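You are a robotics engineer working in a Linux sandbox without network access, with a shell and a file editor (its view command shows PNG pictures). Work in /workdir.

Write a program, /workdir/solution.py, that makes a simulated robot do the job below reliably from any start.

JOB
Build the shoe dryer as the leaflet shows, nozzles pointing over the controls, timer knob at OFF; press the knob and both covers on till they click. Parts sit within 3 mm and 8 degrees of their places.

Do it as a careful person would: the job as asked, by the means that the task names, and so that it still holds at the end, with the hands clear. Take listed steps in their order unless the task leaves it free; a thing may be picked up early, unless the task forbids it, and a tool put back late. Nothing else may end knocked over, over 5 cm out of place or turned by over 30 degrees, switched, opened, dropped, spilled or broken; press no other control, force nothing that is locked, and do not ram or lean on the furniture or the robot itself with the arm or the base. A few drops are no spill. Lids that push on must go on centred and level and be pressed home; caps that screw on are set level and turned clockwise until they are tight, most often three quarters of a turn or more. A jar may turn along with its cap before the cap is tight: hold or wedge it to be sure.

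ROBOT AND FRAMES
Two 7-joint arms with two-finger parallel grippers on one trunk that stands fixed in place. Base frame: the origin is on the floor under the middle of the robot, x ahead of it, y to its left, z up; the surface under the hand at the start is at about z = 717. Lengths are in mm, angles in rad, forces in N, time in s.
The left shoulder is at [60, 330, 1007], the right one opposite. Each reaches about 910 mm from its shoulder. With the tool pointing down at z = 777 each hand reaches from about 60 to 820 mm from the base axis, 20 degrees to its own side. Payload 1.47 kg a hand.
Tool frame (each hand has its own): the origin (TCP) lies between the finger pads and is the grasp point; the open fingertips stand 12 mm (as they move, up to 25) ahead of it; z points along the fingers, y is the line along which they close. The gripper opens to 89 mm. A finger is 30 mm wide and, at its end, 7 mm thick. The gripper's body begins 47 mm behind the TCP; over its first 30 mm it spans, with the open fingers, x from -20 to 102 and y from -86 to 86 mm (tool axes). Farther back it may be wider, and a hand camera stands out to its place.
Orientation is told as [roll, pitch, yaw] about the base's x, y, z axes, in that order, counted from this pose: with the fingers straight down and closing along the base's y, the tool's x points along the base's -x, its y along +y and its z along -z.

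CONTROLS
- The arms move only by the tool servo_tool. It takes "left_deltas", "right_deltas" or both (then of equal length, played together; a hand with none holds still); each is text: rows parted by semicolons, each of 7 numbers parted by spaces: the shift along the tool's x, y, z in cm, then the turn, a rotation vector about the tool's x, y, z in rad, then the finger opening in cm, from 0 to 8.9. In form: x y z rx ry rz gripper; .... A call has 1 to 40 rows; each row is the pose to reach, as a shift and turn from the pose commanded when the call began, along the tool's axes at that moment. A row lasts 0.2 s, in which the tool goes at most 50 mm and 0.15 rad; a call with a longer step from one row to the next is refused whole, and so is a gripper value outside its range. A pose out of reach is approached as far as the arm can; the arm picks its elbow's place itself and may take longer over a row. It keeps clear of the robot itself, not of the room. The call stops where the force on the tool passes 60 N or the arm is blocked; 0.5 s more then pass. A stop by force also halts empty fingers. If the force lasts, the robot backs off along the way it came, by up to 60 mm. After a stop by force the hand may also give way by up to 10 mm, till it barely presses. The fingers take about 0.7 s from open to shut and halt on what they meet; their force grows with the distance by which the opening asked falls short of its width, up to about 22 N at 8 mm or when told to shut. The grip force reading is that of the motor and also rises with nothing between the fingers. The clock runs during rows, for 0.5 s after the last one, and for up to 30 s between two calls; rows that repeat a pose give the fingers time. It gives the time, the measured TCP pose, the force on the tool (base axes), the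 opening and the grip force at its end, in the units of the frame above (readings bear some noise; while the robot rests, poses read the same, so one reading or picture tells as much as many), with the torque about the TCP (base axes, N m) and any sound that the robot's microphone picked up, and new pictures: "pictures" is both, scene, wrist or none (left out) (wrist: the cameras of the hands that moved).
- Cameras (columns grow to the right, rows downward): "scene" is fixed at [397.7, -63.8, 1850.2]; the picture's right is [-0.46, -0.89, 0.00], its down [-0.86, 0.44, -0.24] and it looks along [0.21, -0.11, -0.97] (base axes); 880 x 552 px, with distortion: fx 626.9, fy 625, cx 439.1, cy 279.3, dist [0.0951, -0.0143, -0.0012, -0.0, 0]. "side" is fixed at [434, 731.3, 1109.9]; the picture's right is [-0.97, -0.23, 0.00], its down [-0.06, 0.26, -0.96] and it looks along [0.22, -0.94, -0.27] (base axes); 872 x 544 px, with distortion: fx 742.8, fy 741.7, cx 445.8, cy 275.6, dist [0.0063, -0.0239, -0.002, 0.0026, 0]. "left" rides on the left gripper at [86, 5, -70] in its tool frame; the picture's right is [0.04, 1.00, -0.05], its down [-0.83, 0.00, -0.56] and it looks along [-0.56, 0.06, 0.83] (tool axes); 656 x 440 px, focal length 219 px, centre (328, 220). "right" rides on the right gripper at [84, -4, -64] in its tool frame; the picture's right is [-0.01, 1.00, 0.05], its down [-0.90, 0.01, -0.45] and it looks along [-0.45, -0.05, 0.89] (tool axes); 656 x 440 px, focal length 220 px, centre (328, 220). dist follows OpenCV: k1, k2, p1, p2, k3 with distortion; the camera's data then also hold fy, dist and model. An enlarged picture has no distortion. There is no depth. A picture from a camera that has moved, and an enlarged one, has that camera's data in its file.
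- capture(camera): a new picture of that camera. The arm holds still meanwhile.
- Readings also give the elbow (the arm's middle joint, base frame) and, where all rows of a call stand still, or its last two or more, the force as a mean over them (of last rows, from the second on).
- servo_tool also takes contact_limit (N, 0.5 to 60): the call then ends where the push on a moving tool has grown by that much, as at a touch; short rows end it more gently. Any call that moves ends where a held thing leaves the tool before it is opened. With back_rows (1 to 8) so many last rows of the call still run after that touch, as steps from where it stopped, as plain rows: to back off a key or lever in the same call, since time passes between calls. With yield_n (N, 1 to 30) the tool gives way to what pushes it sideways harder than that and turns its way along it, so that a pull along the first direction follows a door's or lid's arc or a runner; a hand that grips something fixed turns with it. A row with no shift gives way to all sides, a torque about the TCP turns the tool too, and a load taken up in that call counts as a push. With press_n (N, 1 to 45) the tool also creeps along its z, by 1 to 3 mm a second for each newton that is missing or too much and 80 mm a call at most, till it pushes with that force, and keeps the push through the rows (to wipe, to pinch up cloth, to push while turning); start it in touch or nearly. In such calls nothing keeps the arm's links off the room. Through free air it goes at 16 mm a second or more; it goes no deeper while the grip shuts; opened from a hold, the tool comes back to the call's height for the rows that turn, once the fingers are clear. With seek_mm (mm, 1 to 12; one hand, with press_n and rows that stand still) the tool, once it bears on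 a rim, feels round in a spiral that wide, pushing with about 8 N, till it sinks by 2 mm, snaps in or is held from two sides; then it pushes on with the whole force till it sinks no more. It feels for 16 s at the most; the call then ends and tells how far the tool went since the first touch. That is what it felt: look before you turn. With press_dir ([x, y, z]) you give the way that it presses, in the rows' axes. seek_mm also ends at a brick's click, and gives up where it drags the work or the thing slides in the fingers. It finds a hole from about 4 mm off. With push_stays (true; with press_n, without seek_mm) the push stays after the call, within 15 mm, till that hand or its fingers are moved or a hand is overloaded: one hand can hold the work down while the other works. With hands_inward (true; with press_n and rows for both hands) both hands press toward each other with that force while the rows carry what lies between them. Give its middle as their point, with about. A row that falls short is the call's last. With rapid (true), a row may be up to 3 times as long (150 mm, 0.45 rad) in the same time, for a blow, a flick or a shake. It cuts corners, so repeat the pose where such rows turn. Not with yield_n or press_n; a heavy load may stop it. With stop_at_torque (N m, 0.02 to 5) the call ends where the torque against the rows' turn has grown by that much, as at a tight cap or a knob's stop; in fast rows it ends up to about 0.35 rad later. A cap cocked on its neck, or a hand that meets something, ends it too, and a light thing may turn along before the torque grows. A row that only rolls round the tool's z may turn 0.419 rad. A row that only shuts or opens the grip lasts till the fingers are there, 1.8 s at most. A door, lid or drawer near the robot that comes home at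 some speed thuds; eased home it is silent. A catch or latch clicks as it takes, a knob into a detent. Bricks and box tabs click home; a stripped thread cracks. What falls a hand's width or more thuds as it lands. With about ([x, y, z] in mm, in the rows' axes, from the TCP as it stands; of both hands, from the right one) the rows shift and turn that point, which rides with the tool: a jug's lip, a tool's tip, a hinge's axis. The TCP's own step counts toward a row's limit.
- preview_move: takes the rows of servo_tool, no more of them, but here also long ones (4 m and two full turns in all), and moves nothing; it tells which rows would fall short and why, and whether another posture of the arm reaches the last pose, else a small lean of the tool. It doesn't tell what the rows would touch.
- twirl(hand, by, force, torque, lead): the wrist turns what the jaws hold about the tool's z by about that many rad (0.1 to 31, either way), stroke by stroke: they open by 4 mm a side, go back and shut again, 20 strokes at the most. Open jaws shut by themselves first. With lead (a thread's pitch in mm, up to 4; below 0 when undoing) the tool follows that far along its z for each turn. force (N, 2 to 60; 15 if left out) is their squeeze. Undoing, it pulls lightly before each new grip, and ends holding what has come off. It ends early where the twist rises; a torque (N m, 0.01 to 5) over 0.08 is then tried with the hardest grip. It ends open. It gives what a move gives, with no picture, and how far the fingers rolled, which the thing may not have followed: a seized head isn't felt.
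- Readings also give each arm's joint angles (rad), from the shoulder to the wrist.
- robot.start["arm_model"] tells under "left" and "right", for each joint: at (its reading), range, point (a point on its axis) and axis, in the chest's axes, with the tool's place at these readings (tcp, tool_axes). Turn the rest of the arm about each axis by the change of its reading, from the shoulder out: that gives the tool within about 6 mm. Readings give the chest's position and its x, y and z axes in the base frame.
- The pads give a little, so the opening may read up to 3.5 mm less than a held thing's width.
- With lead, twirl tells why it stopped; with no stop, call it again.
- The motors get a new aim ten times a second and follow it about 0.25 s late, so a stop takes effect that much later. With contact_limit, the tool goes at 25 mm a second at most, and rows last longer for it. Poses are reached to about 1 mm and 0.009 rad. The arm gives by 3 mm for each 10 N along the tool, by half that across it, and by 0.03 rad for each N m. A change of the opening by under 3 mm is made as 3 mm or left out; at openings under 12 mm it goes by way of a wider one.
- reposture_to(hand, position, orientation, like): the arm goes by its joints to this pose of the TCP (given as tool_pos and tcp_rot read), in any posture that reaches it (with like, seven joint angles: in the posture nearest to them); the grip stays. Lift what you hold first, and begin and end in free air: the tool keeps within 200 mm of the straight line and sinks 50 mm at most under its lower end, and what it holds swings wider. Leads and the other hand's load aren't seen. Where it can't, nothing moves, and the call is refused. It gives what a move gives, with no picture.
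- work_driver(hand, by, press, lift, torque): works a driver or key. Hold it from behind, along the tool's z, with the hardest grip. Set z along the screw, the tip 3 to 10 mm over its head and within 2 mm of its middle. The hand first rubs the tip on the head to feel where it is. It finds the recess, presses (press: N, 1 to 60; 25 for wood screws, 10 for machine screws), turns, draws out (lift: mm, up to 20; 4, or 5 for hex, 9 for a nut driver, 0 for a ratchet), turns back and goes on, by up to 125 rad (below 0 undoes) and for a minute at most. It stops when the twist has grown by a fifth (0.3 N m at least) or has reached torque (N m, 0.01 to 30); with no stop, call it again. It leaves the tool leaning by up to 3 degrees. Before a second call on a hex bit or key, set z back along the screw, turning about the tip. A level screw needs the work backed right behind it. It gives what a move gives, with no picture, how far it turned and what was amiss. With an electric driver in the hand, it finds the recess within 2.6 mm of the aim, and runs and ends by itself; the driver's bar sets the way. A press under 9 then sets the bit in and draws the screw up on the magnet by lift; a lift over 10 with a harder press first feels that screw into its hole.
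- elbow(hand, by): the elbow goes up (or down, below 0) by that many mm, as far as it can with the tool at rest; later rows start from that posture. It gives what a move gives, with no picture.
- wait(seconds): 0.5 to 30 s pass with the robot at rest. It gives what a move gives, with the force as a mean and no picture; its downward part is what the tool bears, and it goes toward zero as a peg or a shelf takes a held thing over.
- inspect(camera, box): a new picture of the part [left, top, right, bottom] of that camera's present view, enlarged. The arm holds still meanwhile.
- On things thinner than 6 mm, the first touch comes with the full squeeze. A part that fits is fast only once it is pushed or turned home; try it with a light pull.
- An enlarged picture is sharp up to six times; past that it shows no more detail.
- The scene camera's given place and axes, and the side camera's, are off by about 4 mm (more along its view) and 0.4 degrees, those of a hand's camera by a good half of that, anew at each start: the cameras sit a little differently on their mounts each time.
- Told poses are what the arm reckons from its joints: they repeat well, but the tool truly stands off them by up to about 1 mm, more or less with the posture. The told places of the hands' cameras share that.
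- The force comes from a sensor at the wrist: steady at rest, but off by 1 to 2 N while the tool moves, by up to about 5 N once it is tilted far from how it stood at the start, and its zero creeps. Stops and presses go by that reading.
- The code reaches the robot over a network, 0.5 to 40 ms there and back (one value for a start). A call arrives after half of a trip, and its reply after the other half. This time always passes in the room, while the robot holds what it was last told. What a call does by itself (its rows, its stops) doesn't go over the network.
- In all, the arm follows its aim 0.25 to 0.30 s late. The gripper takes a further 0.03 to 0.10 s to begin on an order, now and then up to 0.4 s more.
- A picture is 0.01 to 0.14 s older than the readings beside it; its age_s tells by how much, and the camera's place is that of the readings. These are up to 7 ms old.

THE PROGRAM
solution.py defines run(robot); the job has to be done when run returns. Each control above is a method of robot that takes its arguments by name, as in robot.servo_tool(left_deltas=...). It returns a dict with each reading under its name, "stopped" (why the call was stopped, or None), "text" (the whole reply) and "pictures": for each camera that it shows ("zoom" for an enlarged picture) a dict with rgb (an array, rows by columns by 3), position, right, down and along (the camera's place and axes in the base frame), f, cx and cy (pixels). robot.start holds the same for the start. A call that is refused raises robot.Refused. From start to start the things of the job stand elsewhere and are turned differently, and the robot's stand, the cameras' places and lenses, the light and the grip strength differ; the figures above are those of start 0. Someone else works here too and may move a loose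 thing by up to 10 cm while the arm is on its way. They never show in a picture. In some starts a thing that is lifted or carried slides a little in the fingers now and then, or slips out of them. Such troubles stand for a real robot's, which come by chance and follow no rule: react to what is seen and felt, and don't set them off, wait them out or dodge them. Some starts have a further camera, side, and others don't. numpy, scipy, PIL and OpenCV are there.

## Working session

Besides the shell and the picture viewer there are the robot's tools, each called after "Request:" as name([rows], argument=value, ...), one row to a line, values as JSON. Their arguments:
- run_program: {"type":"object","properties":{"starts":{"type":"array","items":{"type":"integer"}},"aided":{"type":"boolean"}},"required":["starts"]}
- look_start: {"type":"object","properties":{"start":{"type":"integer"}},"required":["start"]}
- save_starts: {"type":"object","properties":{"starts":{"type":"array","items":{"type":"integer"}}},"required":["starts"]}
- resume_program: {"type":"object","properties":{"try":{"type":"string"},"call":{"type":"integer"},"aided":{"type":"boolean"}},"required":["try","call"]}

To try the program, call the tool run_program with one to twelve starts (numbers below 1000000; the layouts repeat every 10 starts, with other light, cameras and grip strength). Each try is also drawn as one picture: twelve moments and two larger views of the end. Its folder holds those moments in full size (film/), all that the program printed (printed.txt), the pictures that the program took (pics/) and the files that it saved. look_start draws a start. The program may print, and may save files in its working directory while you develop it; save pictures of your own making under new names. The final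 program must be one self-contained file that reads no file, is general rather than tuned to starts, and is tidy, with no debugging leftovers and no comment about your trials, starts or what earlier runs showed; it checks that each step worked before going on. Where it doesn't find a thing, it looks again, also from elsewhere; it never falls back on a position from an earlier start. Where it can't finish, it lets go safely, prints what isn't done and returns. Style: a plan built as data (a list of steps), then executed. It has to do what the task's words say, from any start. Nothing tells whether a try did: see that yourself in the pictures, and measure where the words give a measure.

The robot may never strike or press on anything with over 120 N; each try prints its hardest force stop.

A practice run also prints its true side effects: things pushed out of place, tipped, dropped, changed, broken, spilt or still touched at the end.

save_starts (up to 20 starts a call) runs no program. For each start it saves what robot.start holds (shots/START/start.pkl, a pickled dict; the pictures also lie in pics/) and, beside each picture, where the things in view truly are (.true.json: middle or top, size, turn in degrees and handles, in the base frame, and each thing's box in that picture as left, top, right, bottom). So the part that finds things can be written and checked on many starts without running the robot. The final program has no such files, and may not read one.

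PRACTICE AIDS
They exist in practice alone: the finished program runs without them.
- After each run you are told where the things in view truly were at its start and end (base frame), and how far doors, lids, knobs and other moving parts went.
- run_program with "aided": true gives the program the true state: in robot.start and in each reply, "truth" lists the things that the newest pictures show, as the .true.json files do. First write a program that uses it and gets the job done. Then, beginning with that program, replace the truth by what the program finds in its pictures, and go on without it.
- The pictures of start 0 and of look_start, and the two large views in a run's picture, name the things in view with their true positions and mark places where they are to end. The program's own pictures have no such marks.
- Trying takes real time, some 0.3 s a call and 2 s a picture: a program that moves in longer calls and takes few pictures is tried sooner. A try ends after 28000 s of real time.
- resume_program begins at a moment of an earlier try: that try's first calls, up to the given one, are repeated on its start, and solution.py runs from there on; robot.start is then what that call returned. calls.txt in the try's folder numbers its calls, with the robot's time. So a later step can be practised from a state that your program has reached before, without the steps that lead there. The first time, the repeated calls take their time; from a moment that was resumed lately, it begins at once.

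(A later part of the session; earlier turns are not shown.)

Request:
run_program(starts=[20,37,47,100,102,105,107])

```text
start 20: the program ran to its end; ended at 1055 s after 918 calls; force stops 0; side effects: none; picture: runs/022_start20/film.png
truly, at the start (base frame, mm): fan wheel middle [532.0, -148.0, 738.0], turned 60.0 degrees; air filter middle [497.0, -197.0, 728.0], turned 158.0 degrees; cedar block middle [642.0, -604.0, 736.0], turned -1.0 degrees; drip cup middle [871.0, 125.0, 731.0], turned -64.0 degrees; long air tube middle [763.0, -6.0, 793.0], turned 73.0 degrees; toe nozzle middle [807.0, 86.0, 763.0], turned 167.0 degrees; drip cup middle [595.0, 102.0, 731.0], turned 103.0 degrees; long air tube middle [700.0, 7.0, 793.0], turned 81.0 degrees; toe nozzle middle [735.0, 104.0, 739.0], turned -11.0 degrees; drip cup middle [496.0, -424.0, 731.0], turned -91.0 degrees; short air tube middle [573.0, -421.0, 764.0], turned -13.0 degrees; toe nozzle middle [662.0, -536.0, 763.0], turned -13.0 degrees; drip cup middle [442.0, -558.0, 731.0], turned 112.0 degrees; short air tube middle [719.0, -463.0, 764.0], turned -101.0 degrees; toe nozzle middle [578.0, -516.0, 763.0], turned -13.0 degrees; intake cover middle [589.0, -287.0, 734.0], turned -35.0 degrees
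truly, at the end (base frame, mm): fan wheel middle [709.0, -218.0, 754.0], turned 163.0 degrees; air filter middle [709.0, -218.0, 776.0], turned 153.0 degrees; cedar block middle [689.0, -303.0, 773.0], turned -103.0 degrees; drip cup middle [804.0, -131.0, 778.0], turned -103.0 degrees; long air tube middle [804.0, -130.0, 842.0], turned 77.0 degrees; toe nozzle middle [769.0, -196.0, 932.0], turned -103.0 degrees; drip cup middle [771.0, -270.0, 778.0], turned 78.0 degrees; long air tube middle [788.0, -200.0, 842.0], turned 77.0 degrees; toe nozzle middle [785.0, -126.0, 932.0], turned -103.0 degrees; drip cup middle [788.0, -200.0, 778.0], turned -103.0 degrees; short air tube middle [771.0, -270.0, 813.0], turned -103.0 degrees; toe nozzle middle [753.0, -265.0, 874.0], turned -103.0 degrees; drip cup middle [755.0, -339.0, 778.0], turned 77.0 degrees; short air tube middle [755.0, -340.0, 813.0], turned -103.0 degrees; toe nozzle middle [737.0, -335.0, 874.0], turned -104.0 degrees; intake cover middle [709.0, -219.0, 780.0], turned -81.0 degrees
Trying anew: the part slipped out of the fingers.
Trying anew: no drip cup could be found and taken.
The shoe dryer is built.

start 37: the program ran to its end; ended at 1300 s after 1075 calls; force stops 0; side effects: none; picture: runs/022_start37/film.png
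truly, at the start (base frame, mm): fan wheel middle [556.0, -180.0, 749.0], turned 9.0 degrees; air filter middle [650.0, -198.0, 743.0], turned 136.0 degrees; cedar block middle [586.0, -551.0, 747.0], turned -57.0 degrees; drip cup middle [616.0, -55.0, 739.0], turned -25.0 degrees; long air tube middle [808.0, -197.0, 805.0], turned 58.0 degrees; toe nozzle middle [886.0, -56.0, 744.0], turned 14.0 degrees; drip cup middle [538.0, -293.0, 742.0], turned -49.0 degrees; long air tube middle [733.0, -149.0, 805.0], turned 58.0 degrees; toe nozzle middle [789.0, -60.0, 774.0], turned 148.0 degrees; drip cup middle [297.0, -625.0, 742.0], turned 141.0 degrees; short air tube middle [522.0, -509.0, 775.0], turned -74.0 degrees; toe nozzle middle [500.0, -720.0, 744.0], turned 47.0 degrees; drip cup middle [428.0, -393.0, 742.0], turned 59.0 degrees; short air tube middle [584.0, -380.0, 775.0], turned 56.0 degrees; toe nozzle middle [437.0, -615.0, 774.0], turned -32.0 degrees; intake cover middle [691.0, -10.0, 744.0], turned 21.0 degrees
truly, at the end (base frame, mm): fan wheel middle [665.0, -371.0, 765.0], turned -62.0 degrees; air filter middle [666.0, -370.0, 787.0], turned -167.0 degrees; drip cup middle [708.0, -442.0, 789.0], turned 58.0 degrees; long air tube middle [788.0, -317.0, 855.0], turned 58.0 degrees; toe nozzle middle [771.0, -307.0, 948.0], turned -122.0 degrees; drip cup middle [748.0, -379.0, 789.0], turned 58.0 degrees; long air tube middle [748.0, -379.0, 856.0], turned 58.0 degrees; toe nozzle middle [653.0, -493.0, 888.0], turned -123.0 degrees; drip cup middle [670.0, -504.0, 789.0], turned -122.0 degrees; short air tube middle [670.0, -504.0, 826.0], turned 58.0 degrees; toe nozzle middle [732.0, -369.0, 948.0], turned -122.0 degrees; drip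 cup middle [788.0, -317.0, 789.0], turned -123.0 degrees; short air tube middle [709.0, -442.0, 826.0], turned 57.0 degrees; toe nozzle middle [692.0, -431.0, 888.0], turned -123.0 degrees; intake cover middle [665.0, -371.0, 792.0], turned 11.0 degrees; cedar cover middle [617.0, -446.0, 792.0], turned 58.0 degrees
Trying anew: the part slipped out of the fingers.
Trying anew: no nozzle could be found and taken.
Trying anew: the part slipped out of the fingers.
The shoe dryer is built.

start 47: the program ran to its end; ended at 1137 s after 1052 calls; force stops 0; side effects: none; picture: runs/022_start47/film.png
truly, at the start (base frame, mm): fan wheel middle [556.0, -180.0, 749.0], turned 9.0 degrees; air filter middle [650.0, -198.0, 743.0], turned 136.0 degrees; cedar block middle [586.0, -551.0, 747.0], turned -57.0 degrees; drip cup middle [616.0, -55.0, 739.0], turned -25.0 degrees; long air tube middle [808.0, -197.0, 805.0], turned 58.0 degrees; toe nozzle middle [908.0, -42.0, 739.0], turned -8.0 degrees; drip cup middle [538.0, -293.0, 742.0], turned -49.0 degrees; long air tube middle [733.0, -149.0, 805.0], turned 58.0 degrees; toe nozzle middle [789.0, -60.0, 774.0], turned 148.0 degrees; drip cup middle [297.0, -625.0, 742.0], turned 141.0 degrees; short air tube middle [522.0, -509.0, 775.0], turned -74.0 degrees; toe nozzle middle [499.0, -719.0, 744.0], turned 47.0 degrees; drip cup middle [428.0, -393.0, 742.0], turned 59.0 degrees; short air tube middle [584.0, -380.0, 775.0], turned 56.0 degrees; toe nozzle middle [437.0, -615.0, 774.0], turned -32.0 degrees; intake cover middle [691.0, -10.0, 744.0], turned 21.0 degrees
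truly, at the end (base frame, mm): fan wheel middle [665.0, -371.0, 765.0], turned -33.0 degrees; air filter middle [666.0, -371.0, 787.0], turned -3.0 degrees; drip cup middle [708.0, -442.0, 789.0], turned 57.0 degrees; long air tube middle [787.0, -317.0, 855.0], turned 58.0 degrees; toe nozzle middle [770.0, -307.0, 948.0], turned -122.0 degrees; drip cup middle [748.0, -380.0, 789.0], turned 58.0 degrees; long air tube middle [748.0, -380.0, 855.0], turned 58.0 degrees; toe nozzle middle [653.0, -493.0, 888.0], turned -122.0 degrees; drip cup middle [787.0, -317.0, 789.0], turned -122.0 degrees; short air tube middle [670.0, -504.0, 826.0], turned 58.0 degrees; toe nozzle middle [731.0, -369.0, 948.0], turned -122.0 degrees; drip cup middle [670.0, -504.0, 789.0], turned 58.0 degrees; short air tube middle [709.0, -442.0, 826.0], turned 57.0 degrees; toe nozzle middle [692.0, -431.0, 888.0], turned -123.0 degrees; intake cover middle [665.0, -371.0, 792.0], turned -29.0 degrees; cedar cover middle [617.0, -446.0, 792.0], turned 58.0 degrees
Trying anew: no drip cup could be found and taken.
Trying anew: no drip cup could be found and taken.
Trying anew: no drip cup could be found and taken.
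Trying anew: no drip cup could be found and taken.
The shoe dryer is built.

start 100: the program ran to its end; ended at 1090 s after 944 calls; force stops 0; side effects: none; picture: runs/022_start100/film.png
truly, at the start (base frame, mm): fan wheel middle [532.0, -148.0, 738.0], turned 60.0 degrees; air filter middle [497.0, -197.0, 729.0], turned 158.0 degrees; cedar block middle [642.0, -604.0, 736.0], turned -1.0 degrees; drip cup middle [871.0, 125.0, 731.0], turned -64.0 degrees; long air tube middle [763.0, -6.0, 793.0], turned 73.0 degrees; toe nozzle middle [807.0, 86.0, 763.0], turned 167.0 degrees; drip cup middle [595.0, 102.0, 731.0], turned 103.0 degrees; long air tube middle [700.0, 7.0, 793.0], turned 81.0 degrees; toe nozzle middle [735.0, 102.0, 739.0], turned -11.0 degrees; drip cup middle [496.0, -424.0, 731.0], turned -91.0 degrees; short air tube middle [573.0, -421.0, 764.0], turned -13.0 degrees; toe nozzle middle [662.0, -536.0, 763.0], turned -13.0 degrees; drip cup middle [442.0, -558.0, 731.0], turned 112.0 degrees; short air tube middle [719.0, -463.0, 764.0], turned -101.0 degrees; toe nozzle middle [578.0, -516.0, 763.0], turned -13.0 degrees; intake cover middle [589.0, -287.0, 734.0], turned -35.0 degrees
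truly, at the end (base frame, mm): fan wheel middle [709.0, -219.0, 754.0], turned -15.0 degrees; air filter middle [709.0, -219.0, 776.0], turned -139.0 degrees; cedar block middle [689.0, -303.0, 773.0], turned -103.0 degrees; drip cup middle [804.0, -130.0, 778.0], turned -103.0 degrees; long air tube middle [804.0, -131.0, 842.0], turned 77.0 degrees; toe nozzle middle [785.0, -127.0, 932.0], turned -103.0 degrees; drip cup middle [771.0, -269.0, 778.0], turned 77.0 degrees; long air tube middle [787.0, -200.0, 842.0], turned 77.0 degrees; toe nozzle middle [769.0, -196.0, 932.0], turned -103.0 degrees; drip cup middle [755.0, -340.0, 778.0], turned -103.0 degrees; short air tube middle [772.0, -270.0, 813.0], turned -103.0 degrees; toe nozzle middle [753.0, -266.0, 874.0], turned -103.0 degrees; drip cup middle [788.0, -200.0, 778.0], turned -103.0 degrees; short air tube middle [755.0, -339.0, 813.0], turned -103.0 degrees; toe nozzle middle [737.0, -335.0, 874.0], turned -103.0 degrees; intake cover middle [709.0, -219.0, 780.0], turned -141.0 degrees
Trying anew: no drip cup could be found and taken.
The shoe dryer is built.

start 102: the program ran to its end; ended at 1251 s after 1082 calls; force stops 0; side effects: none; picture: runs/022_start102/film.png
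truly, at the start (base frame, mm): fan wheel middle [641.0, 69.0, 733.0], turned 104.0 degrees; air filter middle [680.0, -157.0, 728.0], turned -125.0 degrees; cedar block middle [572.0, -134.0, 728.0], turned -122.0 degrees; drip cup middle [660.0, -435.0, 727.0], turned 169.0 degrees; long air tube middle [724.0, 155.0, 785.0], turned 117.0 degrees; toe nozzle middle [755.0, 338.0, 725.0], turned 158.0 degrees; drip cup middle [559.0, 217.0, 727.0], turned -87.0 degrees; long air tube middle [665.0, 157.0, 785.0], turned 100.0 degrees; toe nozzle middle [615.0, 342.0, 725.0], turned -111.0 degrees; drip cup middle [591.0, -231.0, 724.0], turned -3.0 degrees; short air tube middle [902.0, -268.0, 758.0], turned -72.0 degrees; toe nozzle middle [902.0, -410.0, 725.0], turned 55.0 degrees; drip cup middle [638.0, -57.0, 727.0], turned -97.0 degrees; short air tube middle [787.0, -287.0, 758.0], turned 103.0 degrees; toe nozzle middle [717.0, -240.0, 729.0], turned 154.0 degrees; intake cover middle [548.0, 122.0, 729.0], turned -126.0 degrees
truly, at the end (base frame, mm): fan wheel middle [781.0, -19.0, 748.0], turned -32.0 degrees; air filter middle [781.0, -19.0, 769.0], turned -86.0 degrees; cedar block middle [778.0, -102.0, 766.0], turned 88.0 degrees; drip cup middle [848.0, -55.0, 771.0], turned -92.0 degrees; long air tube middle [724.0, 155.0, 785.0], turned 117.0 degrees; toe nozzle middle [755.0, 339.0, 725.0], turned 159.0 degrees; drip cup middle [610.0, -34.0, 727.0], turned 10.0 degrees; long air tube middle [665.0, 156.0, 785.0], turned 100.0 degrees; toe nozzle middle [615.0, 342.0, 725.0], turned -111.0 degrees; drip cup middle [877.0, 44.0, 771.0], turned 93.0 degrees; short air tube middle [902.0, -268.0, 758.0], turned -72.0 degrees; toe nozzle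 middle [903.0, -410.0, 725.0], turned 55.0 degrees; drip cup middle [628.0, -138.0, 727.0], turned 55.0 degrees; short air tube middle [787.0, -287.0, 758.0], turned 103.0 degrees; toe nozzle middle [717.0, -240.0, 729.0], turned 154.0 degrees; intake cover middle [781.0, -19.0, 773.0], turned -116.0 degrees
Trying anew: the part slipped out of the fingers.
Trying anew: the base is not where it was seen.
Trying anew: the drip cup does not go into its seat.
Trying anew: the drip cup does not go into its seat.
Trying anew: the drip cup does not go into its seat.
Trying anew: the drip cup does not go into its seat.
Trying anew: the drip cup does not go into its seat.
Trying anew: the drip cup does not go into its seat.
Trying anew: the drip cup does not go into its seat.
Trying anew: the drip cup does not go into its seat.
Not fitted: drip cup, drip cup, drip cup, short tube, short tube, long tube, long tube, nozzle, nozzle, nozzle, nozzle.

start 105: the program ran to its end; ended at 1492 s after 1161 calls; force stops 0; side effects: none; picture: runs/022_start105/film.png
truly, at the start (base frame, mm): fan wheel middle [442.0, 501.0, 733.0], turned 98.0 degrees; air filter middle [509.0, 235.0, 731.0], turned 38.0 degrees; cedar block middle [752.0, -251.0, 726.0], turned 31.0 degrees; drip cup middle [634.0, 134.0, 730.0], turned 58.0 degrees; long air tube middle [699.0, 380.0, 790.0], turned -76.0 degrees; toe nozzle middle [729.0, 442.0, 740.0], turned -81.0 degrees; drip cup middle [545.0, 83.0, 730.0], turned -148.0 degrees; long air tube middle [615.0, 366.0, 790.0], turned 100.0 degrees; toe nozzle middle [547.0, 501.0, 732.0], turned -24.0 degrees; drip cup middle [548.0, 12.0, 730.0], turned -155.0 degrees; short air tube middle [605.0, -249.0,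 762.0], turned 4.0 degrees; toe nozzle middle [900.0, -121.0, 728.0], turned 110.0 degrees; drip cup middle [675.0, -274.0, 722.0], turned 94.0 degrees; short air tube middle [711.0, -169.0, 762.0], turned -61.0 degrees; toe nozzle middle [787.0, -34.0, 734.0], turned 36.0 degrees; intake cover middle [489.0, 402.0, 733.0], turned -159.0 degrees
truly, at the end (base frame, mm): fan wheel middle [710.0, 166.0, 752.0], turned -55.0 degrees; air filter middle [710.0, 166.0, 774.0], turned 140.0 degrees; cedar block middle [725.0, 82.0, 771.0], turned 100.0 degrees; drip cup middle [798.0, 75.0, 776.0], turned -80.0 degrees; long air tube middle [774.0, 213.0, 839.0], turned -80.0 degrees; toe nozzle middle [743.0, 279.0, 927.0], turned -80.0 degrees; drip cup middle [774.0, 213.0, 776.0], turned -80.0 degrees; long air tube middle [762.0, 282.0, 839.0], turned 100.0 degrees; toe nozzle middle [755.0, 210.0, 927.0], turned -80.0 degrees; drip cup middle [786.0, 144.0, 776.0], turned -80.0 degrees; short air tube middle [786.0, 144.0, 810.0], turned 101.0 degrees; toe nozzle middle [767.0, 140.0, 870.0], turned -79.0 degrees; drip cup middle [762.0, 282.0, 776.0], turned 100.0 degrees; short air tube middle [798.0, 75.0, 810.0], turned -80.0 degrees; toe nozzle middle [779.0, 72.0, 870.0], turned -80.0 degrees; intake cover middle [710.0, 166.0, 778.0], turned 135.0 degrees
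Trying anew: no fan wheel could be found and taken.
Trying anew: the part slipped out of the fingers.
Trying anew: the nozzle is not home.
Trying anew: the nozzle is not home.
Trying anew: no nozzle could be found and taken.
Trying anew: no nozzle could be found and taken.
The shoe dryer is built.

start 107: the program ran to its end; ended at 491 s after 362 calls; force stops 2, the hardest at 65 N; side effects: shoes cup0 on the floor; shoes cup1 on the floor; shoes base hangs over the edge; picture: runs/022_start107/film.png
truly, at the start (base frame, mm): fan wheel middle [556.0, -180.0, 749.0], turned 9.0 degrees; air filter middle [650.0, -198.0, 743.0], turned 136.0 degrees; cedar block middle [586.0, -551.0, 747.0], turned -57.0 degrees; drip cup middle [616.0, -55.0, 739.0], turned -25.0 degrees; long air tube middle [808.0, -197.0, 805.0], turned 58.0 degrees; toe nozzle middle [885.0, -55.0, 744.0], turned 14.0 degrees; drip cup middle [538.0, -293.0, 742.0], turned -49.0 degrees; long air tube middle [733.0, -149.0, 805.0], turned 58.0 degrees; toe nozzle middle [789.0, -60.0, 774.0], turned 148.0 degrees; drip cup middle [297.0, -625.0, 742.0], turned 141.0 degrees; short air tube middle [522.0, -509.0, 775.0], turned -74.0 degrees; toe nozzle middle [499.0, -719.0, 744.0], turned 47.0 degrees; drip cup middle [428.0, -393.0, 742.0], turned 59.0 degrees; short air tube middle [584.0, -380.0, 775.0], turned 56.0 degrees; toe nozzle middle [437.0, -615.0, 774.0], turned -32.0 degrees; intake cover middle [691.0, -10.0, 744.0], turned 21.0 degrees
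truly, at the end (base frame, mm): fan wheel middle [600.0, -102.0, 762.0], turned -75.0 degrees; air filter middle [612.0, -74.0, 787.0], turned -125.0 degrees; cedar block middle [511.0, -125.0, 775.0], turned 15.0 degrees; drip cup middle [1914.0, 740.0, 35.0], turned 52.0 degrees; long air tube middle [808.0, -197.0, 805.0], turned 58.0 degrees; toe nozzle middle [886.0, -55.0, 744.0], turned 14.0 degrees; drip cup middle [364.0, -207.0, 13.0], turned -144.0 degrees; long air tube middle [724.0, 3.0, 747.0], turned 57.0 degrees; toe nozzle middle [789.0, -60.0, 774.0], turned 148.0 degrees; drip cup middle [297.0, -625.0, 742.0], turned 141.0 degrees; short air tube middle [522.0, -509.0, 775.0], turned -74.0 degrees; toe nozzle middle [499.0, -719.0, 744.0], turned 47.0 degrees; drip cup middle [428.0, -393.0, 742.0], turned 59.0 degrees; short air tube middle [494.0, -342.0, 775.0], turned 97.0 degrees; toe nozzle middle [437.0, -615.0, 774.0], turned -32.0 degrees; intake cover middle [736.0, 46.0, 744.0], turned 12.0 degrees
Trying anew: the timer knob is not home.
Trying anew: the timer knob sits askew.
Trying anew: the base is not where it was seen.
Trying anew: the base is not in sight.
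Trying anew: the right hand did not get there: stopped in row 3 (right hand): the force on the tool passed its limit at 62 N (the readings are from after the stop); the commanded pose is now the measured one.
Trying anew: the base is not in sight.
Trying anew: the base is not where it was seen.
Trying anew: the base is not in sight.
Trying anew: the fingers met something on their way to the timer knob.
Trying anew: the base is not in sight.
Not fitted: timer knob, cedar cover, intake cover, drip cup, drip cup, drip cup, drip cup, short tube, short tube, long tube, long tube, nozzle, nozzle, nozzle, nozzle.
```

```bash
cd /workdir; ls; ls runs | tail -20; wc -l src/*; cat dev/lg.sh dev/seg.sh dev/sh.sh; tail -5 v/mem.txt
```

```text
__pycache__
bak
build.sh
dev
exp
pics
runs
shots
solution.py
src
start0
v
017_start26
017_start27
017_start28
017_start29
018_start27
020_start27
021_start12
021_start20
021_start21
021_start23
021_start24
021_start37
021_start47
022_start100
022_start102
022_start105
022_start107
022_start20
022_start37
022_start47
   139 src/a_geom.py
   148 src/b_shape.py
   200 src/c_kit.py
   165 src/d_edges.py
   267 src/e_arm.py
   232 src/f_scene.py
   237 src/g_search.py
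   239 src/h_room.py
    43 src/i_steps.py
   405 src/j_plan.py
   282 src/k_eyes.py
   246 src/l_work.py
   102 src/z_dev.py
  2705 total
#!/bin/bash
# lg.sh run_dir : a short account
grep -E "TROUBLE|FITTED|sought|leant|blocked" /workdir/runs/$1/log.txt | cut -c1-${2:-150} | sed -e 's/FITTED /+/' -e 's/ False$//' -e 's/^ *//' | tr '\n' ';'; echo; tail -n 3 /workdir/runs/$1/printed.txt | grep -v "Trying anew"
#!/bin/bash
# seg.sh run from_s to_s [grep pattern] : compact log between two times
awk -v a=$2 -v b=$3 '$1>=a && $1<=b' /workdir/runs/$1/log.txt | grep -E "${4:-.}" | grep -vE "^ *[0-9]+ (elbow|reposture)" | sed -E -e "s/, 'press_dir': \[[^]]*\]//" -e "s/'contact_limit'/cl/" -e "s/stopped in row ([0-9]+) \((right|left) hand\): /STOP\1 /" -e "s/; the commanded pose[^[]*//" -e "s/the force on the tool changed by as much as was asked/touch/" -e "s/ t=[0-9]+//" -e "s/, 'stops so far: [0-9]+'//" -e "s/\['stops so far: [0-9]+'\]//" -e 's/ +/ /g' | cut -c1-${5:-200}
#!/bin/bash
# sh.sh : compacts a log on stdin
grep -v reposture | sed -E -e "s/'contact_limit'/cl/" -e "s/, 'press_dir': \[[^]]*\]//" -e 's/ +/ /g' -e "s/; the commanded pose[^[]*//" -e "s/the force on the tool changed by as much as was asked/touch/" -e "s/\['stops so far: [0-9]+'\]//" -e "s/stopped in row ([0-9]+) \((right|left) hand\): /STOP\1 /" | cut -c1-${1:-180}
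1294
1299
1284
1286
1288
```

```bash
cd /workdir; cat src/l_work.py
```

```text
# ======================================================================================
# The work
# ======================================================================================

MOST_TURNS, MOST_FAILURES = 90, 10


class Worker:
    """Takes parts, puts them in place, and checks each of these acts."""

    def __init__(self, eyes, steps):
        self.eyes, self.bench, self.steps = eyes, eyes.bench, steps
        self.stumped = False    # whether the last turn found nothing to do, and took a closer look instead
        self.trying = []        # the tool poses of the move that is under way

    def advance(self):
        """Does one thing toward one of the steps that are due."""
        bench, due, tasks = self.bench, due_steps(self.steps), []
        for step in due:
            things = [thing for thing in bench.loose() if thing.kind.name == step.part]
            goals = goals_for(step, self.steps, bench.base, things[0].kind)
            tasks.append(([thing for thing in things if thing.pose is not None], goals))
            for thing, goal in itertools.product(*tasks[-1]):
                distance, angle = gap(thing.pose, goal.end)
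                if distance < 0.5 * step.depth + 2 and angle < 0.2 and thing.checks < 2 + step.clicks:
                    return self.finish(self.eyes.go_near(thing), thing, goal)
        move = next(filter(None, self.moves_for(due, tasks)), None)
        self.stumped = move is None
        if self.stumped:
            self.eyes.look_again([thing for thing in bench.loose() if any(step.part == thing.kind.name for step in due)])
            raise Trouble(f"no {due[0].part} could be found and taken")
        return self.put(self.take(move))

    def moves_for(self, due, tasks):
        """Moves toward the tasks, (things, goals), the best first; None for each that cannot be made."""
        bench = self.bench
        if any(step.part == "long tube" for step in due):    # once fitted, the tubes are in the way and no rake is at hand
            for thing in bench.known():
                if thing.kind.name == "nozzle" and thing.fetches < 4 and is_stranded(bench, thing, self.steps):
                    thing.fetches += 1
                    places = stations_for(bench, thing, True)
                    yield best_move(bench, [thing], places)
                    yield from remedies(bench, thing, places)
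        for things, goals in tasks:
            yield best_move(bench, things, goals)
        if self.stumped:
            goals_of = {thing: goals for things, goals in tasks[::-1] for thing in things}
            for moves in zip(*(remedies(bench, *task) for task in goals_of.items())):
                yield from moves

    def take(self, move):
        """Picks the thing up. Gives the move as it stands after the looks from close by."""
        bench, thing = self.bench, move.thing
        for tolerance in (1.5, 3, 5, 5):
            tell_move(move)  #DEV
            self.trying = [thing.pose @ move.grasp]
            travel(bench, move.arm, thing.pose @ move.grasp @ pose(-Z * STAND_OFF), move.openings[0])
            self.eyes.look_closely(move.arm, thing)
            if np.dot(gap(thing.pose @ move.grasp, move.source.pose @ move.grasp), (1, 20)) > tolerance:
                move = self.plan(thing, move.goals)
            distance, angle = gap(move.arm.pose, thing.pose @ move.grasp @ pose(-Z * STAND_OFF))
            if distance < 12 and angle < 0.2:
                break
        else:
            raise Trouble(f"the {thing.kind.name} does not look the same twice")
        tell_move(move)  #DEV
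        arm, goal = move.arm, thing.pose @ move.grasp
        arm.glide(goal @ pose(-Z * (STAND_OFF - 10)), 15, move.openings[0])
        if arm.glide(goal @ inv(arm.pose) @ arm.aim, 4, contact_limit=5):
            if gap(arm.pose, goal)[0] > 3:
                raise Trouble(f"the fingers met something on their way to the {thing.kind.name}")
            arm.glide(shifted(arm.aim, Z))
        arm.set_opening(move.width - 10)
        if arm.opening < arm.asked_opening + 3:
            raise Trouble(f"the fingers missed the {thing.kind.name}")
        thing.pose, thing.fitted = arm.pose @ inv(move.grasp), False
        arm.hold(thing)
        if arm.glide(shifted(arm.aim, Z * move.source.rise), 5, contact_limit=20):
            self.let_go(arm, move.openings[0])
            raise Trouble(f"the {thing.kind.name} is caught")
        self.eyes.look_in_hand(arm)
        distance, angle = gap(inv(arm.load_pose), move.grasp)
        return self.plan(thing, move.goals) if distance > 3 or angle > 0.08 else move

    def plan(self, thing, goals):
        move = best_move(self.bench, [thing], goals)
        if move is None:
            raise Trouble(f"the {thing.kind.name} cannot be put in place as it lies")
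        return move

    def put(self, move):
        arm, thing, spot = move.arm, move.thing, move.target
        self.trying.append(spot.pose @ inv(arm.load_pose))
        travel(self.bench, arm, shifted(self.trying[-1], Z * spot.rise))
        arm.clicked = False
        for attempt in range(3):
            seat, photos = self.eyes.seat_as_seen(arm, spot)
            self.eyes.look_in_hand(arm, photos[:1])
            if self.lower(arm, seat, spot, feel=attempt > 0):
                break
            arm.glide(shifted(arm.pose, Z * (seat[2, 3] + spot.rise - thing.pose[2, 3])), 5, contact_limit=25)
        else:
            raise Trouble(f"the {thing.kind.name} does not go into its seat")
        if spot.drag is not None:
            return self.rake(arm, spot)
        self.let_go(arm, move.openings[1], spot.fall)
        thing.checks, thing.clicked, self.trying = 0, arm.clicked, []
        return spot.step and self.finish(arm, thing, spot)

    def lower(self, arm, seat, spot, feel):
        """Lowers the load onto or into its seat. Tells whether it is far enough in to be let go."""
        def height():
            return arm.load.pose[2, 3] - seat[2, 3]

        arm.settle_at(shifted(seat, Z * (spot.depth + 4)) @ inv(arm.load_pose))
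        beyond = 0 if spot.short else 1.5
        if spot.host is None:
            arm.glide(shifted(arm.aim, -Z * (height() + beyond)), 1.5, contact_limit=3)
            return height() < 5
        for _ in range(5):
            before = height()
            arm.glide(shifted(arm.aim, -Z * (before + beyond)), 2, contact_limit=6)
            log('  lowered', before, height())  #DEV
            stuck = before - height() < 0.7
            if stuck and feel and height() > spot.depth - 4:
                feel = False
                arm.push_down(10, seek_mm=4)
                log('  sought', height())  #DEV
            elif stuck or height() < 2.5:
                break
        return height() < (2.5 if spot.short else np.clip(0.45 * spot.depth, 2, 7))

    def let_go(self, arm, opening, fall=None):
        self.eyes.handled += [arm.load.corners] if arm.load else []
        arm.load = None
        if length(arm.force) > 5:
            arm.follow([arm.pose])
        arm.set_opening(max(opening, arm.opening + 4) if fall is None else arm.opening + 6)
        if fall is not None:
            arm.glide(shifted(arm.aim, 20 * fall), 3)
        arm.glide(arm.aim @ pose(-Z * STAND_OFF), 10)

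    def finish(self, arm, thing, spot):
        """Checks a part in its seat, and presses it home where it has to click or stands proud."""
        name, step = thing.kind.name, spot.step
        thing.checks += 1
        aside, above, angle = self.eyes.misfit(arm, thing, spot)
        if aside > 4 or angle > 0.15:
            thing.checks += 2
            raise Trouble(f"the {name} sits askew")
        if above > 1.8 or aside > 1.8 or (step.clicks and not thing.clicked):
            arm = self.press(thing, step.clicks)
            aside, above, angle = self.eyes.misfit(arm, thing, spot)
        if aside > 2.5 or above > 2.2 or angle > 0.11:
            raise Trouble(f"the {name} is not home")
        if step.clicks and not thing.clicked and (thing.checks < 2 or above > 1):
            raise Trouble(f"the {name} has not clicked")
        log('FITTED', name, thing.clicked)  #DEV
        thing.pose, thing.fitted, thing.checks, step.thing = spot.end, True, 0, thing

    def press(self, thing, till_it_clicks):
        """Presses on the thing with shut fingers. Gives the arm that did it."""
        arm, touch = touch_on(self.bench, thing)
        travel(self.bench, arm, shifted(touch, Z * 10) @ pose(-Z * 15), 0)
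        arm.clicked = False
        arm.glide(shifted(touch, Z * 10), 5, contact_limit=3)
        arm.glide(shifted(touch, -Z * 12), 2.5, contact_limit=3)
        for force in (16, 26, 33, 39, 45) if till_it_clicks else (10 * thing.checks,):
            if arm.push_down(force, slant=0.2 if thing.checks % 2 else 0.1) or arm.clicked:
                break
        arm.glide(shifted(touch, Z * 5), 12)
        arm.glide(shifted(touch, Z * 25) @ pose(-Z * 20), 12)
        thing.clicked |= arm.clicked
        return arm

    def rake(self, arm, spot):
        """Draws the tube that the hand holds along, and then puts it away."""
        tube = arm.load
        arm.glide(shifted(arm.aim, spot.drag), 4, contact_limit=8)
        arm.glide(shifted(arm.aim, Z * spot.rise), 5)
        seats = [goal for step in due_steps(self.steps) if step.part == tube.kind.name
                 for goal in goals_for(step, self.steps, self.bench.base, tube.kind)]
        self.put(self.plan(tube, seats or stations_for(self.bench, tube, True)))

    def recover(self):
        """Notes the move that failed, sets down what a hand holds, and draws the hands back from the work."""
        self.bench.mishaps, self.trying = self.bench.mishaps + self.trying, []
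        for arm in self.bench.arms:
            if arm.load:
                with contextlib.suppress(Trouble):
                    if move := best_move(self.bench, [arm.load], stations_for(self.bench, arm.load, True)):
                        self.put(move)
            with contextlib.suppress(Trouble):
                if arm.load:
                    arm.glide(shifted(arm.aim, -Z * self.bench.above_floor(arm.load.corners).min()), 4, contact_limit=4)
            if gap(arm.pose, arm.home)[0] > 15 and (arm.load or Room(self.bench, arm).freedom(arm.pose[None], arm.opening)[0] < 6):
                self.let_go(arm, arm.opening + 10)


def execute(worker, steps):
    """Works through the steps in the leaflet's order; a step that has come undone is done again."""
    failures = 0
    for turn in range(MOST_TURNS):
        checkpoint(worker, turn)  #DEV
        done = sum(step.done for step in steps)
        if done == len(steps) or failures >= MOST_FAILURES:
            return
        for act in (worker.advance, worker.eyes.review):
            try:
                act()
            except Exception as trouble:    # whatever went wrong, the hands must not stay in the work
                if not isinstance(trouble, Trouble): log('CRASH', __import__('traceback').format_exc())  #DEV
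                print(f"Trying anew: {trouble}.")
                log('TROUBLE', trouble)  #DEV
                failures += 1
                worker.recover()
        if sum(step.done for step in steps) > done:
            failures, worker.bench.mishaps = 0, []


def look_round(robot):
    """Gives eyes that know the work place, or None."""
    arms = [Arm(robot, side) for side in HANDS]
    for arm in arms:
        arm.go_home_first()
    for _ in range(3):
        try:
            eyes = Eyes(robot, arms)
            eyes.survey()
            return eyes
        except Exception as trouble:
            log('CRASH', __import__('traceback').format_exc())  #DEV
            print(f"Looking anew: {trouble}.")
    return None


def run(robot):
    robot = Counting(robot)  #DEV
    if resumed(robot): return  #DEV
    steps = leaflet_steps()
    if eyes := look_round(robot):
        execute(Worker(eyes, steps), steps)
    left = [step.part for step in steps if not step.done]
    print(f"Not fitted: {', '.join(left)}." if left else "The shoe dryer is built.")
```

```bash
cd /workdir; cat src/k_eyes.py
```

```text
# ======================================================================================
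# Keeping track of where things are
# ======================================================================================

TOLD_TABLE_HEIGHT = 717.0
CONTENTS = {"nozzle": 4, "drip cup": 4, "air filter": 1, "fan wheel": 1, "intake cover": 1, "long tube": 2,
            "short tube": 2, "cedar cover": 1, "cedar block": 1, "timer knob": 1, "holder": 4, "peg": 4}
SIGHT, HIGH_SIGHT = unit([-0.5, 0, 1]), unit([-0.25, 0, 1])     # lines of sight in the tool frame


class Eyes:
    """Takes the pictures, and keeps the bench true to them."""

    def __init__(self, robot, arms):
        self.robot, self.arms = robot, arms
        self.correction, self.palette = np.eye(4), None
        self.handled = []       # the corners of parts as they were taken or let go since the last review
        self.overview = Photo(take_picture(robot, "scene", None))
        self.bench = Bench(arms, find_board(self.overview, TOLD_TABLE_HEIGHT + BOARD_THICKNESS))

    def from_scene(self, region):
        picture = mosaic(self.robot, "scene", self.overview, region.corners(), 3)
        return Photo(picture, self.correction, palette=self.palette)

    def region(self, centre, half):
        return Slab(pose([*centre[:2], self.bench.board.z], self.bench.board.pose[:3, :3]), np.ones(2) * half)

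    @property
    def everywhere(self):
        return Slab(self.bench.board.pose, self.bench.board.half + [180, 120])

    def go_and_see(self, arm, target, distances, bonus, sight=SIGHT):
        room = Room(self.bench, arm)
        for T in itertools.islice(room.viewpoints(target, distances, sight, 0, bonus), 5):
            if room.route(arm.aim, T, 0):
                travel(self.bench, arm, T, 0)
                return True
        return False

    def go_near(self, thing):
        """Brings a hand's camera close to the thing, and gives that arm."""
        for arm in sorted(self.arms, key=lambda a: length(a.shoulder - thing.middle)):
            if self.go_and_see(arm, thing.middle, [170, 210, 260], lambda sights, _: -sights[:, 2]):
                return arm
        raise Trouble(f"no hand can get a look at the {thing.kind.name}")

    # ---- the first look round

    def survey(self):
        """Measures the base, the cameras and the kit's scale; finds the parts and what stands round them."""
        bench, shape = self.bench, Shape(*base_form(), spacing=2.5)
        guess = find_base(self.overview, bench.board, shape)
        views, rounds = [], []
        for arm in self.arms:
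            views += [(arm.side, photo) for photo in self.views_of_base(arm, guess[:3, 3])]
            rounds += [(arm.side, photos) for photos in self.views_round_board(arm)]
        rest(bench, self.arms)
        self.overview = Photo(take_picture(self.robot, "scene", None))
        whole = self.from_scene(self.everywhere)
        views += [(side, photo) for side, photos in rounds for photo in photos]
        views.append(("scene", whole.crop(apply(guess, shape.corners), 50)))
        sightings = [(camera, photo, locate_base(photo, shape, guess)) for camera, photo in views
                     if photo.open_to(apply(guess, shape.corners)).mean() > 0.7]
        log('sightings', [(c[0], round(float(f.support), 2)) for c, _, f in sightings])  #DEV
        sightings = [(camera, photo, fit) for camera, photo, fit in sightings
                     if (fit.support > 0.7 and fit.doubt < 1) or camera == "scene"]
        if len(sightings) < 3:
            raise Trouble("the hands' cameras do not show the base")
        base_pose, scale, corrections = calibrate(sightings, guess)

        self.correction = corrections["scene"]
        for photo in (self.overview, whole):
            photo.correct(self.correction)
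        for camera, photo in views:
            photo.correct(corrections[camera])
        kinds = make_kinds(scale)
        bench.board = find_board(self.overview, base_pose[2, 3] - scale * BASE_HEIGHT)
        bench.base = Thing(kinds["base"], base_pose)
        bench.things = [bench.base] + [Thing(kinds[name]) for name, count in CONTENTS.items() for _ in range(count)]
        self.palette = whole.palette = Palette([whole], bench.deck, bench.board)
        for arm in self.arms:
            own = [photo for side, photo in views if side == arm.side] or [whole]
            arm.correction, arm.palette = corrections[arm.side], Palette(own, bench.deck, bench.board)

        points = np.vstack([np.zeros((0, 3))] + [edge_points(photos[0], photos[1:]) for _, photos in rounds])
        bench.note_leaflet(points)
        keep('survey', self, whole, points)  #DEV
        find_missing(bench, whole, self.everywhere, bench.things)
        bench.note_clutter(points)
        self.search_by_hand(bench.loose())
        bench.note_clutter(points)
        snap('survey', [from_above(whole, self.everywhere, 0.8)], bench.bodies(), bench.bodies())  #DEV

    def views_of_base(self, arm, target):
        turns = []

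        def novelty(sights, rotations):
            apart = [np.minimum(length(rotvec(rotations @ R.T)), 1.5) + 2 * np.minimum(length(sights - R @ SIGHT), 0.6)
                     for R in turns]
            return 3 * np.min(apart, 0) if turns else 0

        while len(turns) < 3 and self.go_and_see(arm, target, [240, 280, 330, 390], novelty):
            turns.append(arm.pose[:3, :3])
            yield arm.photo()

    def views_round_board(self, arm):
        """Groups of four photos of the board's ends and of its far side, each taken a little apart."""
        board = self.bench.board
        for side, far in [(-1, 0), (0, 1), (1, 0)]:
            target = apply(board.pose, [side * (board.half[0] + 60), far * board.half[1], 110])
            wanted = unit(board.pose[:3, :3] @ [0.55 * side, 0.6, -1])
            if arm is min(self.arms, key=lambda a: length(a.shoulder - target)) and self.go_and_see(
                    arm, target, [420, 490, 570], lambda sights, _: -5 * length(sights - wanted), HIGH_SIGHT):
                first, back = arm.aim, unit((arm.shoulder - arm.aim[:3, 3]) * [1, 1, 0])
                inward = np.cross(Z, back) * np.sign(np.cross(Z, back) @ (board.pose - first)[:3, 3])
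                photos = [arm.photo()]
                for offset in (60 * back, 60 * back + 60 * inward, 15 * back + 60 * inward):
                    travel(self.bench, arm, shifted(first, offset))
                    photos.append(arm.photo())
                yield photos[2:] + photos[:2]

    # ---- from above

    def review(self):
        """With the arms at rest, looks closely at all that has changed since the last time."""
        bench = self.bench
        rest(bench, self.arms)
        self.follow_base()
        before, self.overview = self.overview, Photo(take_picture(self.robot, "scene", None), self.correction)
        change = np.log((self.overview.blurred(1.1) + 15) / (before.blurred(1.1) + 15))
        inside = outline_mask(self.overview, self.everywhere.corners())
        changed = (np.abs(change - np.median(change[inside], 0)).max(2) > 0.11) & inside
        while self.handled:
            changed |= outline_mask(self.overview, self.handled.pop())
        count, labels = cv2.connectedComponents(cv2.dilate(changed.astype(np.uint8), disc(31)))
        places = []
        for patch in (changed & (labels == label) for label in range(1, count)):
            if patch.sum() > 12:
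                points = apply(inv(bench.board.pose), self.overview.on_level(pixels_of(patch), bench.board.z))
                middle = apply(bench.board.pose, (points.min(0) + points.max(0)) / 2)
                region = self.region(middle, np.ptp(points[:, :2], axis=0) / 2 + 60)
                places.append((self.from_scene(region), region))
                for thing in bench.known():
                    if thing.kind.grips and patch[silhouette(self.overview, *thing.body)].mean() > 0.05:
                        self.check_from_above(thing, places[-1][0])
        for photo, region in places:
            find_missing(bench, photo, region, bench.things)
            snap('review', [photo], bench.bodies(), bench.bodies())  #DEV

    def follow_base(self):
        """The base stands loose on the board. Finds it again, however far it has been pushed."""
        bench, (shape, T) = self.bench, self.bench.base.body
        level, best = spring((30, 30, 0.01), (0.01, 0.01, 10)), Fit(T)
        near = [(np.zeros(3), 0)]
        far = sorted(((np.array([x, y, 0]), yaw) for x, y in itertools.product(range(-105, 106, 15), repeat=2)
                      for yaw in (0, 0.2, -0.2) if np.hypot(x, y) < 115), key=lambda push: length(push[0]) + 200 * abs(push[1]))
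        for margin, pushes in ((25, near), (140, far)):
            photo = self.from_scene(Slab(T, bench.deck.half + margin))
            coarse = photo.crop(apply(T, shape.corners), margin, 1.0)
            for shift, yaw in pushes:
                fit = fit_shape(shape, shifted(T, shift) @ spin(yaw), [coarse], level, reaches=(12, 8, 5, 3))
                riders = [(thing.kind.shape, fit.pose @ inv(T) @ thing.pose) for thing in bench.known() if thing.fitted]
                best = fit_shape(shape, fit.pose, [photo], level, riders, (3, 2, 1.5, 1)) if fit.support > 0.3 else fit
                if best.support > 0.65:
                    log('  base', best.support, (best.pose - T)[:3, 3], np.degrees(gap(best.pose, T)[1]))  #DEV
                    if np.dot(gap(best.pose, T), (1, 100)) > 1.2:
                        bench.move_base(best.pose)
                    return
        raise Trouble("the base is not in sight")

    def check_from_above(self, thing, photo):
        fit = fit_at_rest(self.bench, thing.kind, thing.pose, photo, (thing,), fit_part if thing.fitted else fit_from_around)
        log('  review', thing.kind.name, thing.fitted, fit.support, fit.seen, (fit.pose - thing.pose)[:3, 3])  #DEV
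        if fit.seen < 3 * thing.kind.shape.radius:
            return
        if fit.support < (0.3 if thing.fitted else 0.55):
            thing.pose, thing.fitted = None, False
        elif not thing.fitted and np.dot(gap(fit.pose, thing.pose), (1, 20)) > 3:
            thing.pose = fit.pose
        elif length(apply(fit.pose, thing.kind.shape.middle) - thing.middle) > 3:
            thing.fitted = False

    def search_by_hand(self, things):
        """Looks all over with the hands' cameras till every thing is found; first where the resting arms hide most."""
        bench = self.bench
        targets = apply(bench.board.pose, [[*bench.board.half * place, 20]
                                           for place in itertools.product((-1, -0.5, 0, 0.5, 1), (-0.6, 0.6))])
        for target in sorted(targets, key=lambda target: min(length(arm.shoulder - target) for arm in self.arms)):
            if all(thing.pose is not None for thing in things):
                break
            arm = min(self.arms, key=lambda a: length(a.shoulder - target))
            region = self.region(target, 150)
            if self.go_and_see(arm, target, [300, 360, 420], lambda sights, _: -4 * sights[:, 2], HIGH_SIGHT):
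                find_missing(bench, arm.photo(region.corners()), region, things)
        rest(bench, self.arms)

    def look_again(self, things):
        """Takes a fresh and close look at things that could not be found or taken."""
        for thing in things:
            with contextlib.suppress(Trouble):
                if thing.pose is not None:
                    self.look_closely(self.go_near(thing), thing)
        if any(thing.pose is None for thing in things):
            rest(self.bench, self.arms)
            find_missing(self.bench, self.from_scene(self.everywhere), self.everywhere, things)
            self.search_by_hand(things)

    # ---- from the hand

    def look_closely(self, arm, thing):
        """Brings the pose of a loose thing up to date from the hand's camera."""
        bench, kind, middle = self.bench, thing.kind, thing.middle
        self.handled.append(thing.corners)
        photo = arm.photo(thing.corners, 30)
        fit = fit_from_around(kind, thing.pose, [photo], bench.bodies((thing,)), rest_spring(lift=2, tilt=5))
        log('  close', kind.name, fit.support, fit.seen, fit.doubt, (fit.pose - thing.pose)[:3, 3], show(fit.pose), snap('close', [photo], [(kind.shape, fit.pose)], bench.bodies((thing,))), vs_truth(arm, kind, fit.pose))  #DEV
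        if fit.seen < 70:
            return
        thing.pose = None
        if fit.support < 0.75 or not kind.lies_as_usual(fit.pose):
            least = max(fit.support - 0.05 * (not kind.lies_as_usual(fit.pose)), 0.65)
            find_missing(bench, photo, self.region(middle, 30 + 2 * kind.shape.radius), [thing], least)
        if thing.pose is None and fit.support > 0.5:
            thing.pose = shifted(fit.pose, Z * bench.sunk(kind.shape, fit.pose))
        if thing.pose is None:
            bench.phantoms.append((kind, middle))
            raise Trouble(f"the {kind.name} is not where it was seen")

    def look_in_hand(self, arm, more_photos=()):
        """Brings the pose of what the hand holds up to date."""
        thing = arm.load
        photos, others = [arm.photo(thing.corners, 12), *more_photos], self.bench.bodies((thing,))
        pads, axes = apply(arm.pose, Z * (fingertips(arm.opening) - 6)), arm.pose[:3, :3]
        stiffness = spring((3, 1, 3), (2, 6, 2), axes)
        best = fit_part(thing.kind, thing.pose, photos, others, stiffness, (3, 2, 1.5, 1, 0.7))
        slips = [(0 * Y, 0 * Y, 0.88)] + [(Y * size, 0 * Y, 0.88) for size in (0.1, -0.1)]
        slips += [(0 * Y, way * size, 0.8) for size in (6, -6) for way in (Z, X)]
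        slips += [(way * size, 0 * Y, 0.72) for size in (0.22, -0.22, 0.45, -0.45) for way in (Y, X)]
        for turn, shift, good_enough in slips:
            if best.support < good_enough:
                start = shifted(turned(thing.pose, axes @ turn, pads), axes @ shift)
                fit = fit_part(thing.kind, start, photos, others, stiffness / 9, (6, 4, 3, 2, 1.5, 1, 0.7))
                best = fit if fit.support > best.support + 0.02 else best
        log('  in hand', thing.kind.name, best.support, best.seen, best.doubt, (best.pose - thing.pose)[:3, 3] @ axes, np.degrees(rotvec(best.pose[:3, :3] @ thing.pose[:3, :3].T) @ axes), snap('hand', photos[:1], [(thing.kind.shape, best.pose)], others), vs_truth(arm, thing.kind, best.pose))  #DEV
        if best.support > 0.4:
            thing.pose = best.pose
            arm.hold(thing)

    def seat_as_seen(self, arm, spot):
        """The spot's pose as this hand's camera shows it now, and the photos."""
        if spot.host is None:
            return spot.pose, []
        photos = [arm.photo(spot.pose[None, :3, 3] + Z * spot.depth, 50), arm.photo()]
        for give, reaches in [(1.5, (3, 2, 1.5, 1, 0.7)), (8, (9, 6, 4, 3, 2, 1.5, 1, 0.7))]:
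            fit = fit_shape(*spot.host.body, photos, spring((give, give, 1), (0.4, 0.4, 0.7 * give)),
                            self.bench.bodies((spot.host,)), reaches)
            if fit.support > 0.75:
                break
        seat = fit.pose @ inv(spot.host.pose) @ spot.pose
        log('  seat', spot.host.kind.name, fit.support, fit.seen, fit.doubt, (seat - spot.pose)[:3, 3], np.degrees(rotvec(seat[:3, :3] @ spot.pose[:3, :3].T)), snap('seat', photos[:1], [(spot.host.kind.shape, fit.pose)], self.bench.bodies((spot.host,))))  #DEV
        if fit.support < 0.45 and fit.seen > 60:
            raise Trouble(f"the {spot.host.kind.name} is not where it was seen")
        return seat, photos

    def misfit(self, arm, thing, spot):
        """How a part that was let go lies off its seat: aside, above, and in its angle."""
        seat, photos = self.seat_as_seen(arm, spot)
        seat, others = shifted(seat, -Z * spot.short), self.bench.bodies((thing,))
        photos[1] = arm.photo(thing.corners, 15)
        fit = max((fit_part(thing.kind, T, photos, others, spring((0.7, 0.7, 5), (2, 2, 6)), (3, 2, 1.5, 1, 0.7))
                   for T in (seat, thing.pose)), key=lambda fit: fit.support)
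        off = inv(seat) @ fit.pose
        turn = rotvec(off[:3, :3]) * [1, 1, thing.kind.turns == 1 or not thing.kind.is_round]
        shift = (fit.pose - seat)[:3, 3]
        log('  misfit', thing.kind.name, fit.support, fit.seen, shift, np.degrees(turn), snap('fitted', photos[1:], [(thing.kind.shape, fit.pose)], others), vs_truth(arm, thing.kind, fit.pose))  #DEV
        if fit.support < 0.35 and fit.seen > 60:
            thing.pose = None
            raise Trouble(f"the {thing.kind.name} is not in its seat")
        thing.pose = spot.end @ off
        return length(shift[:2]), shift[2], length(turn)
```

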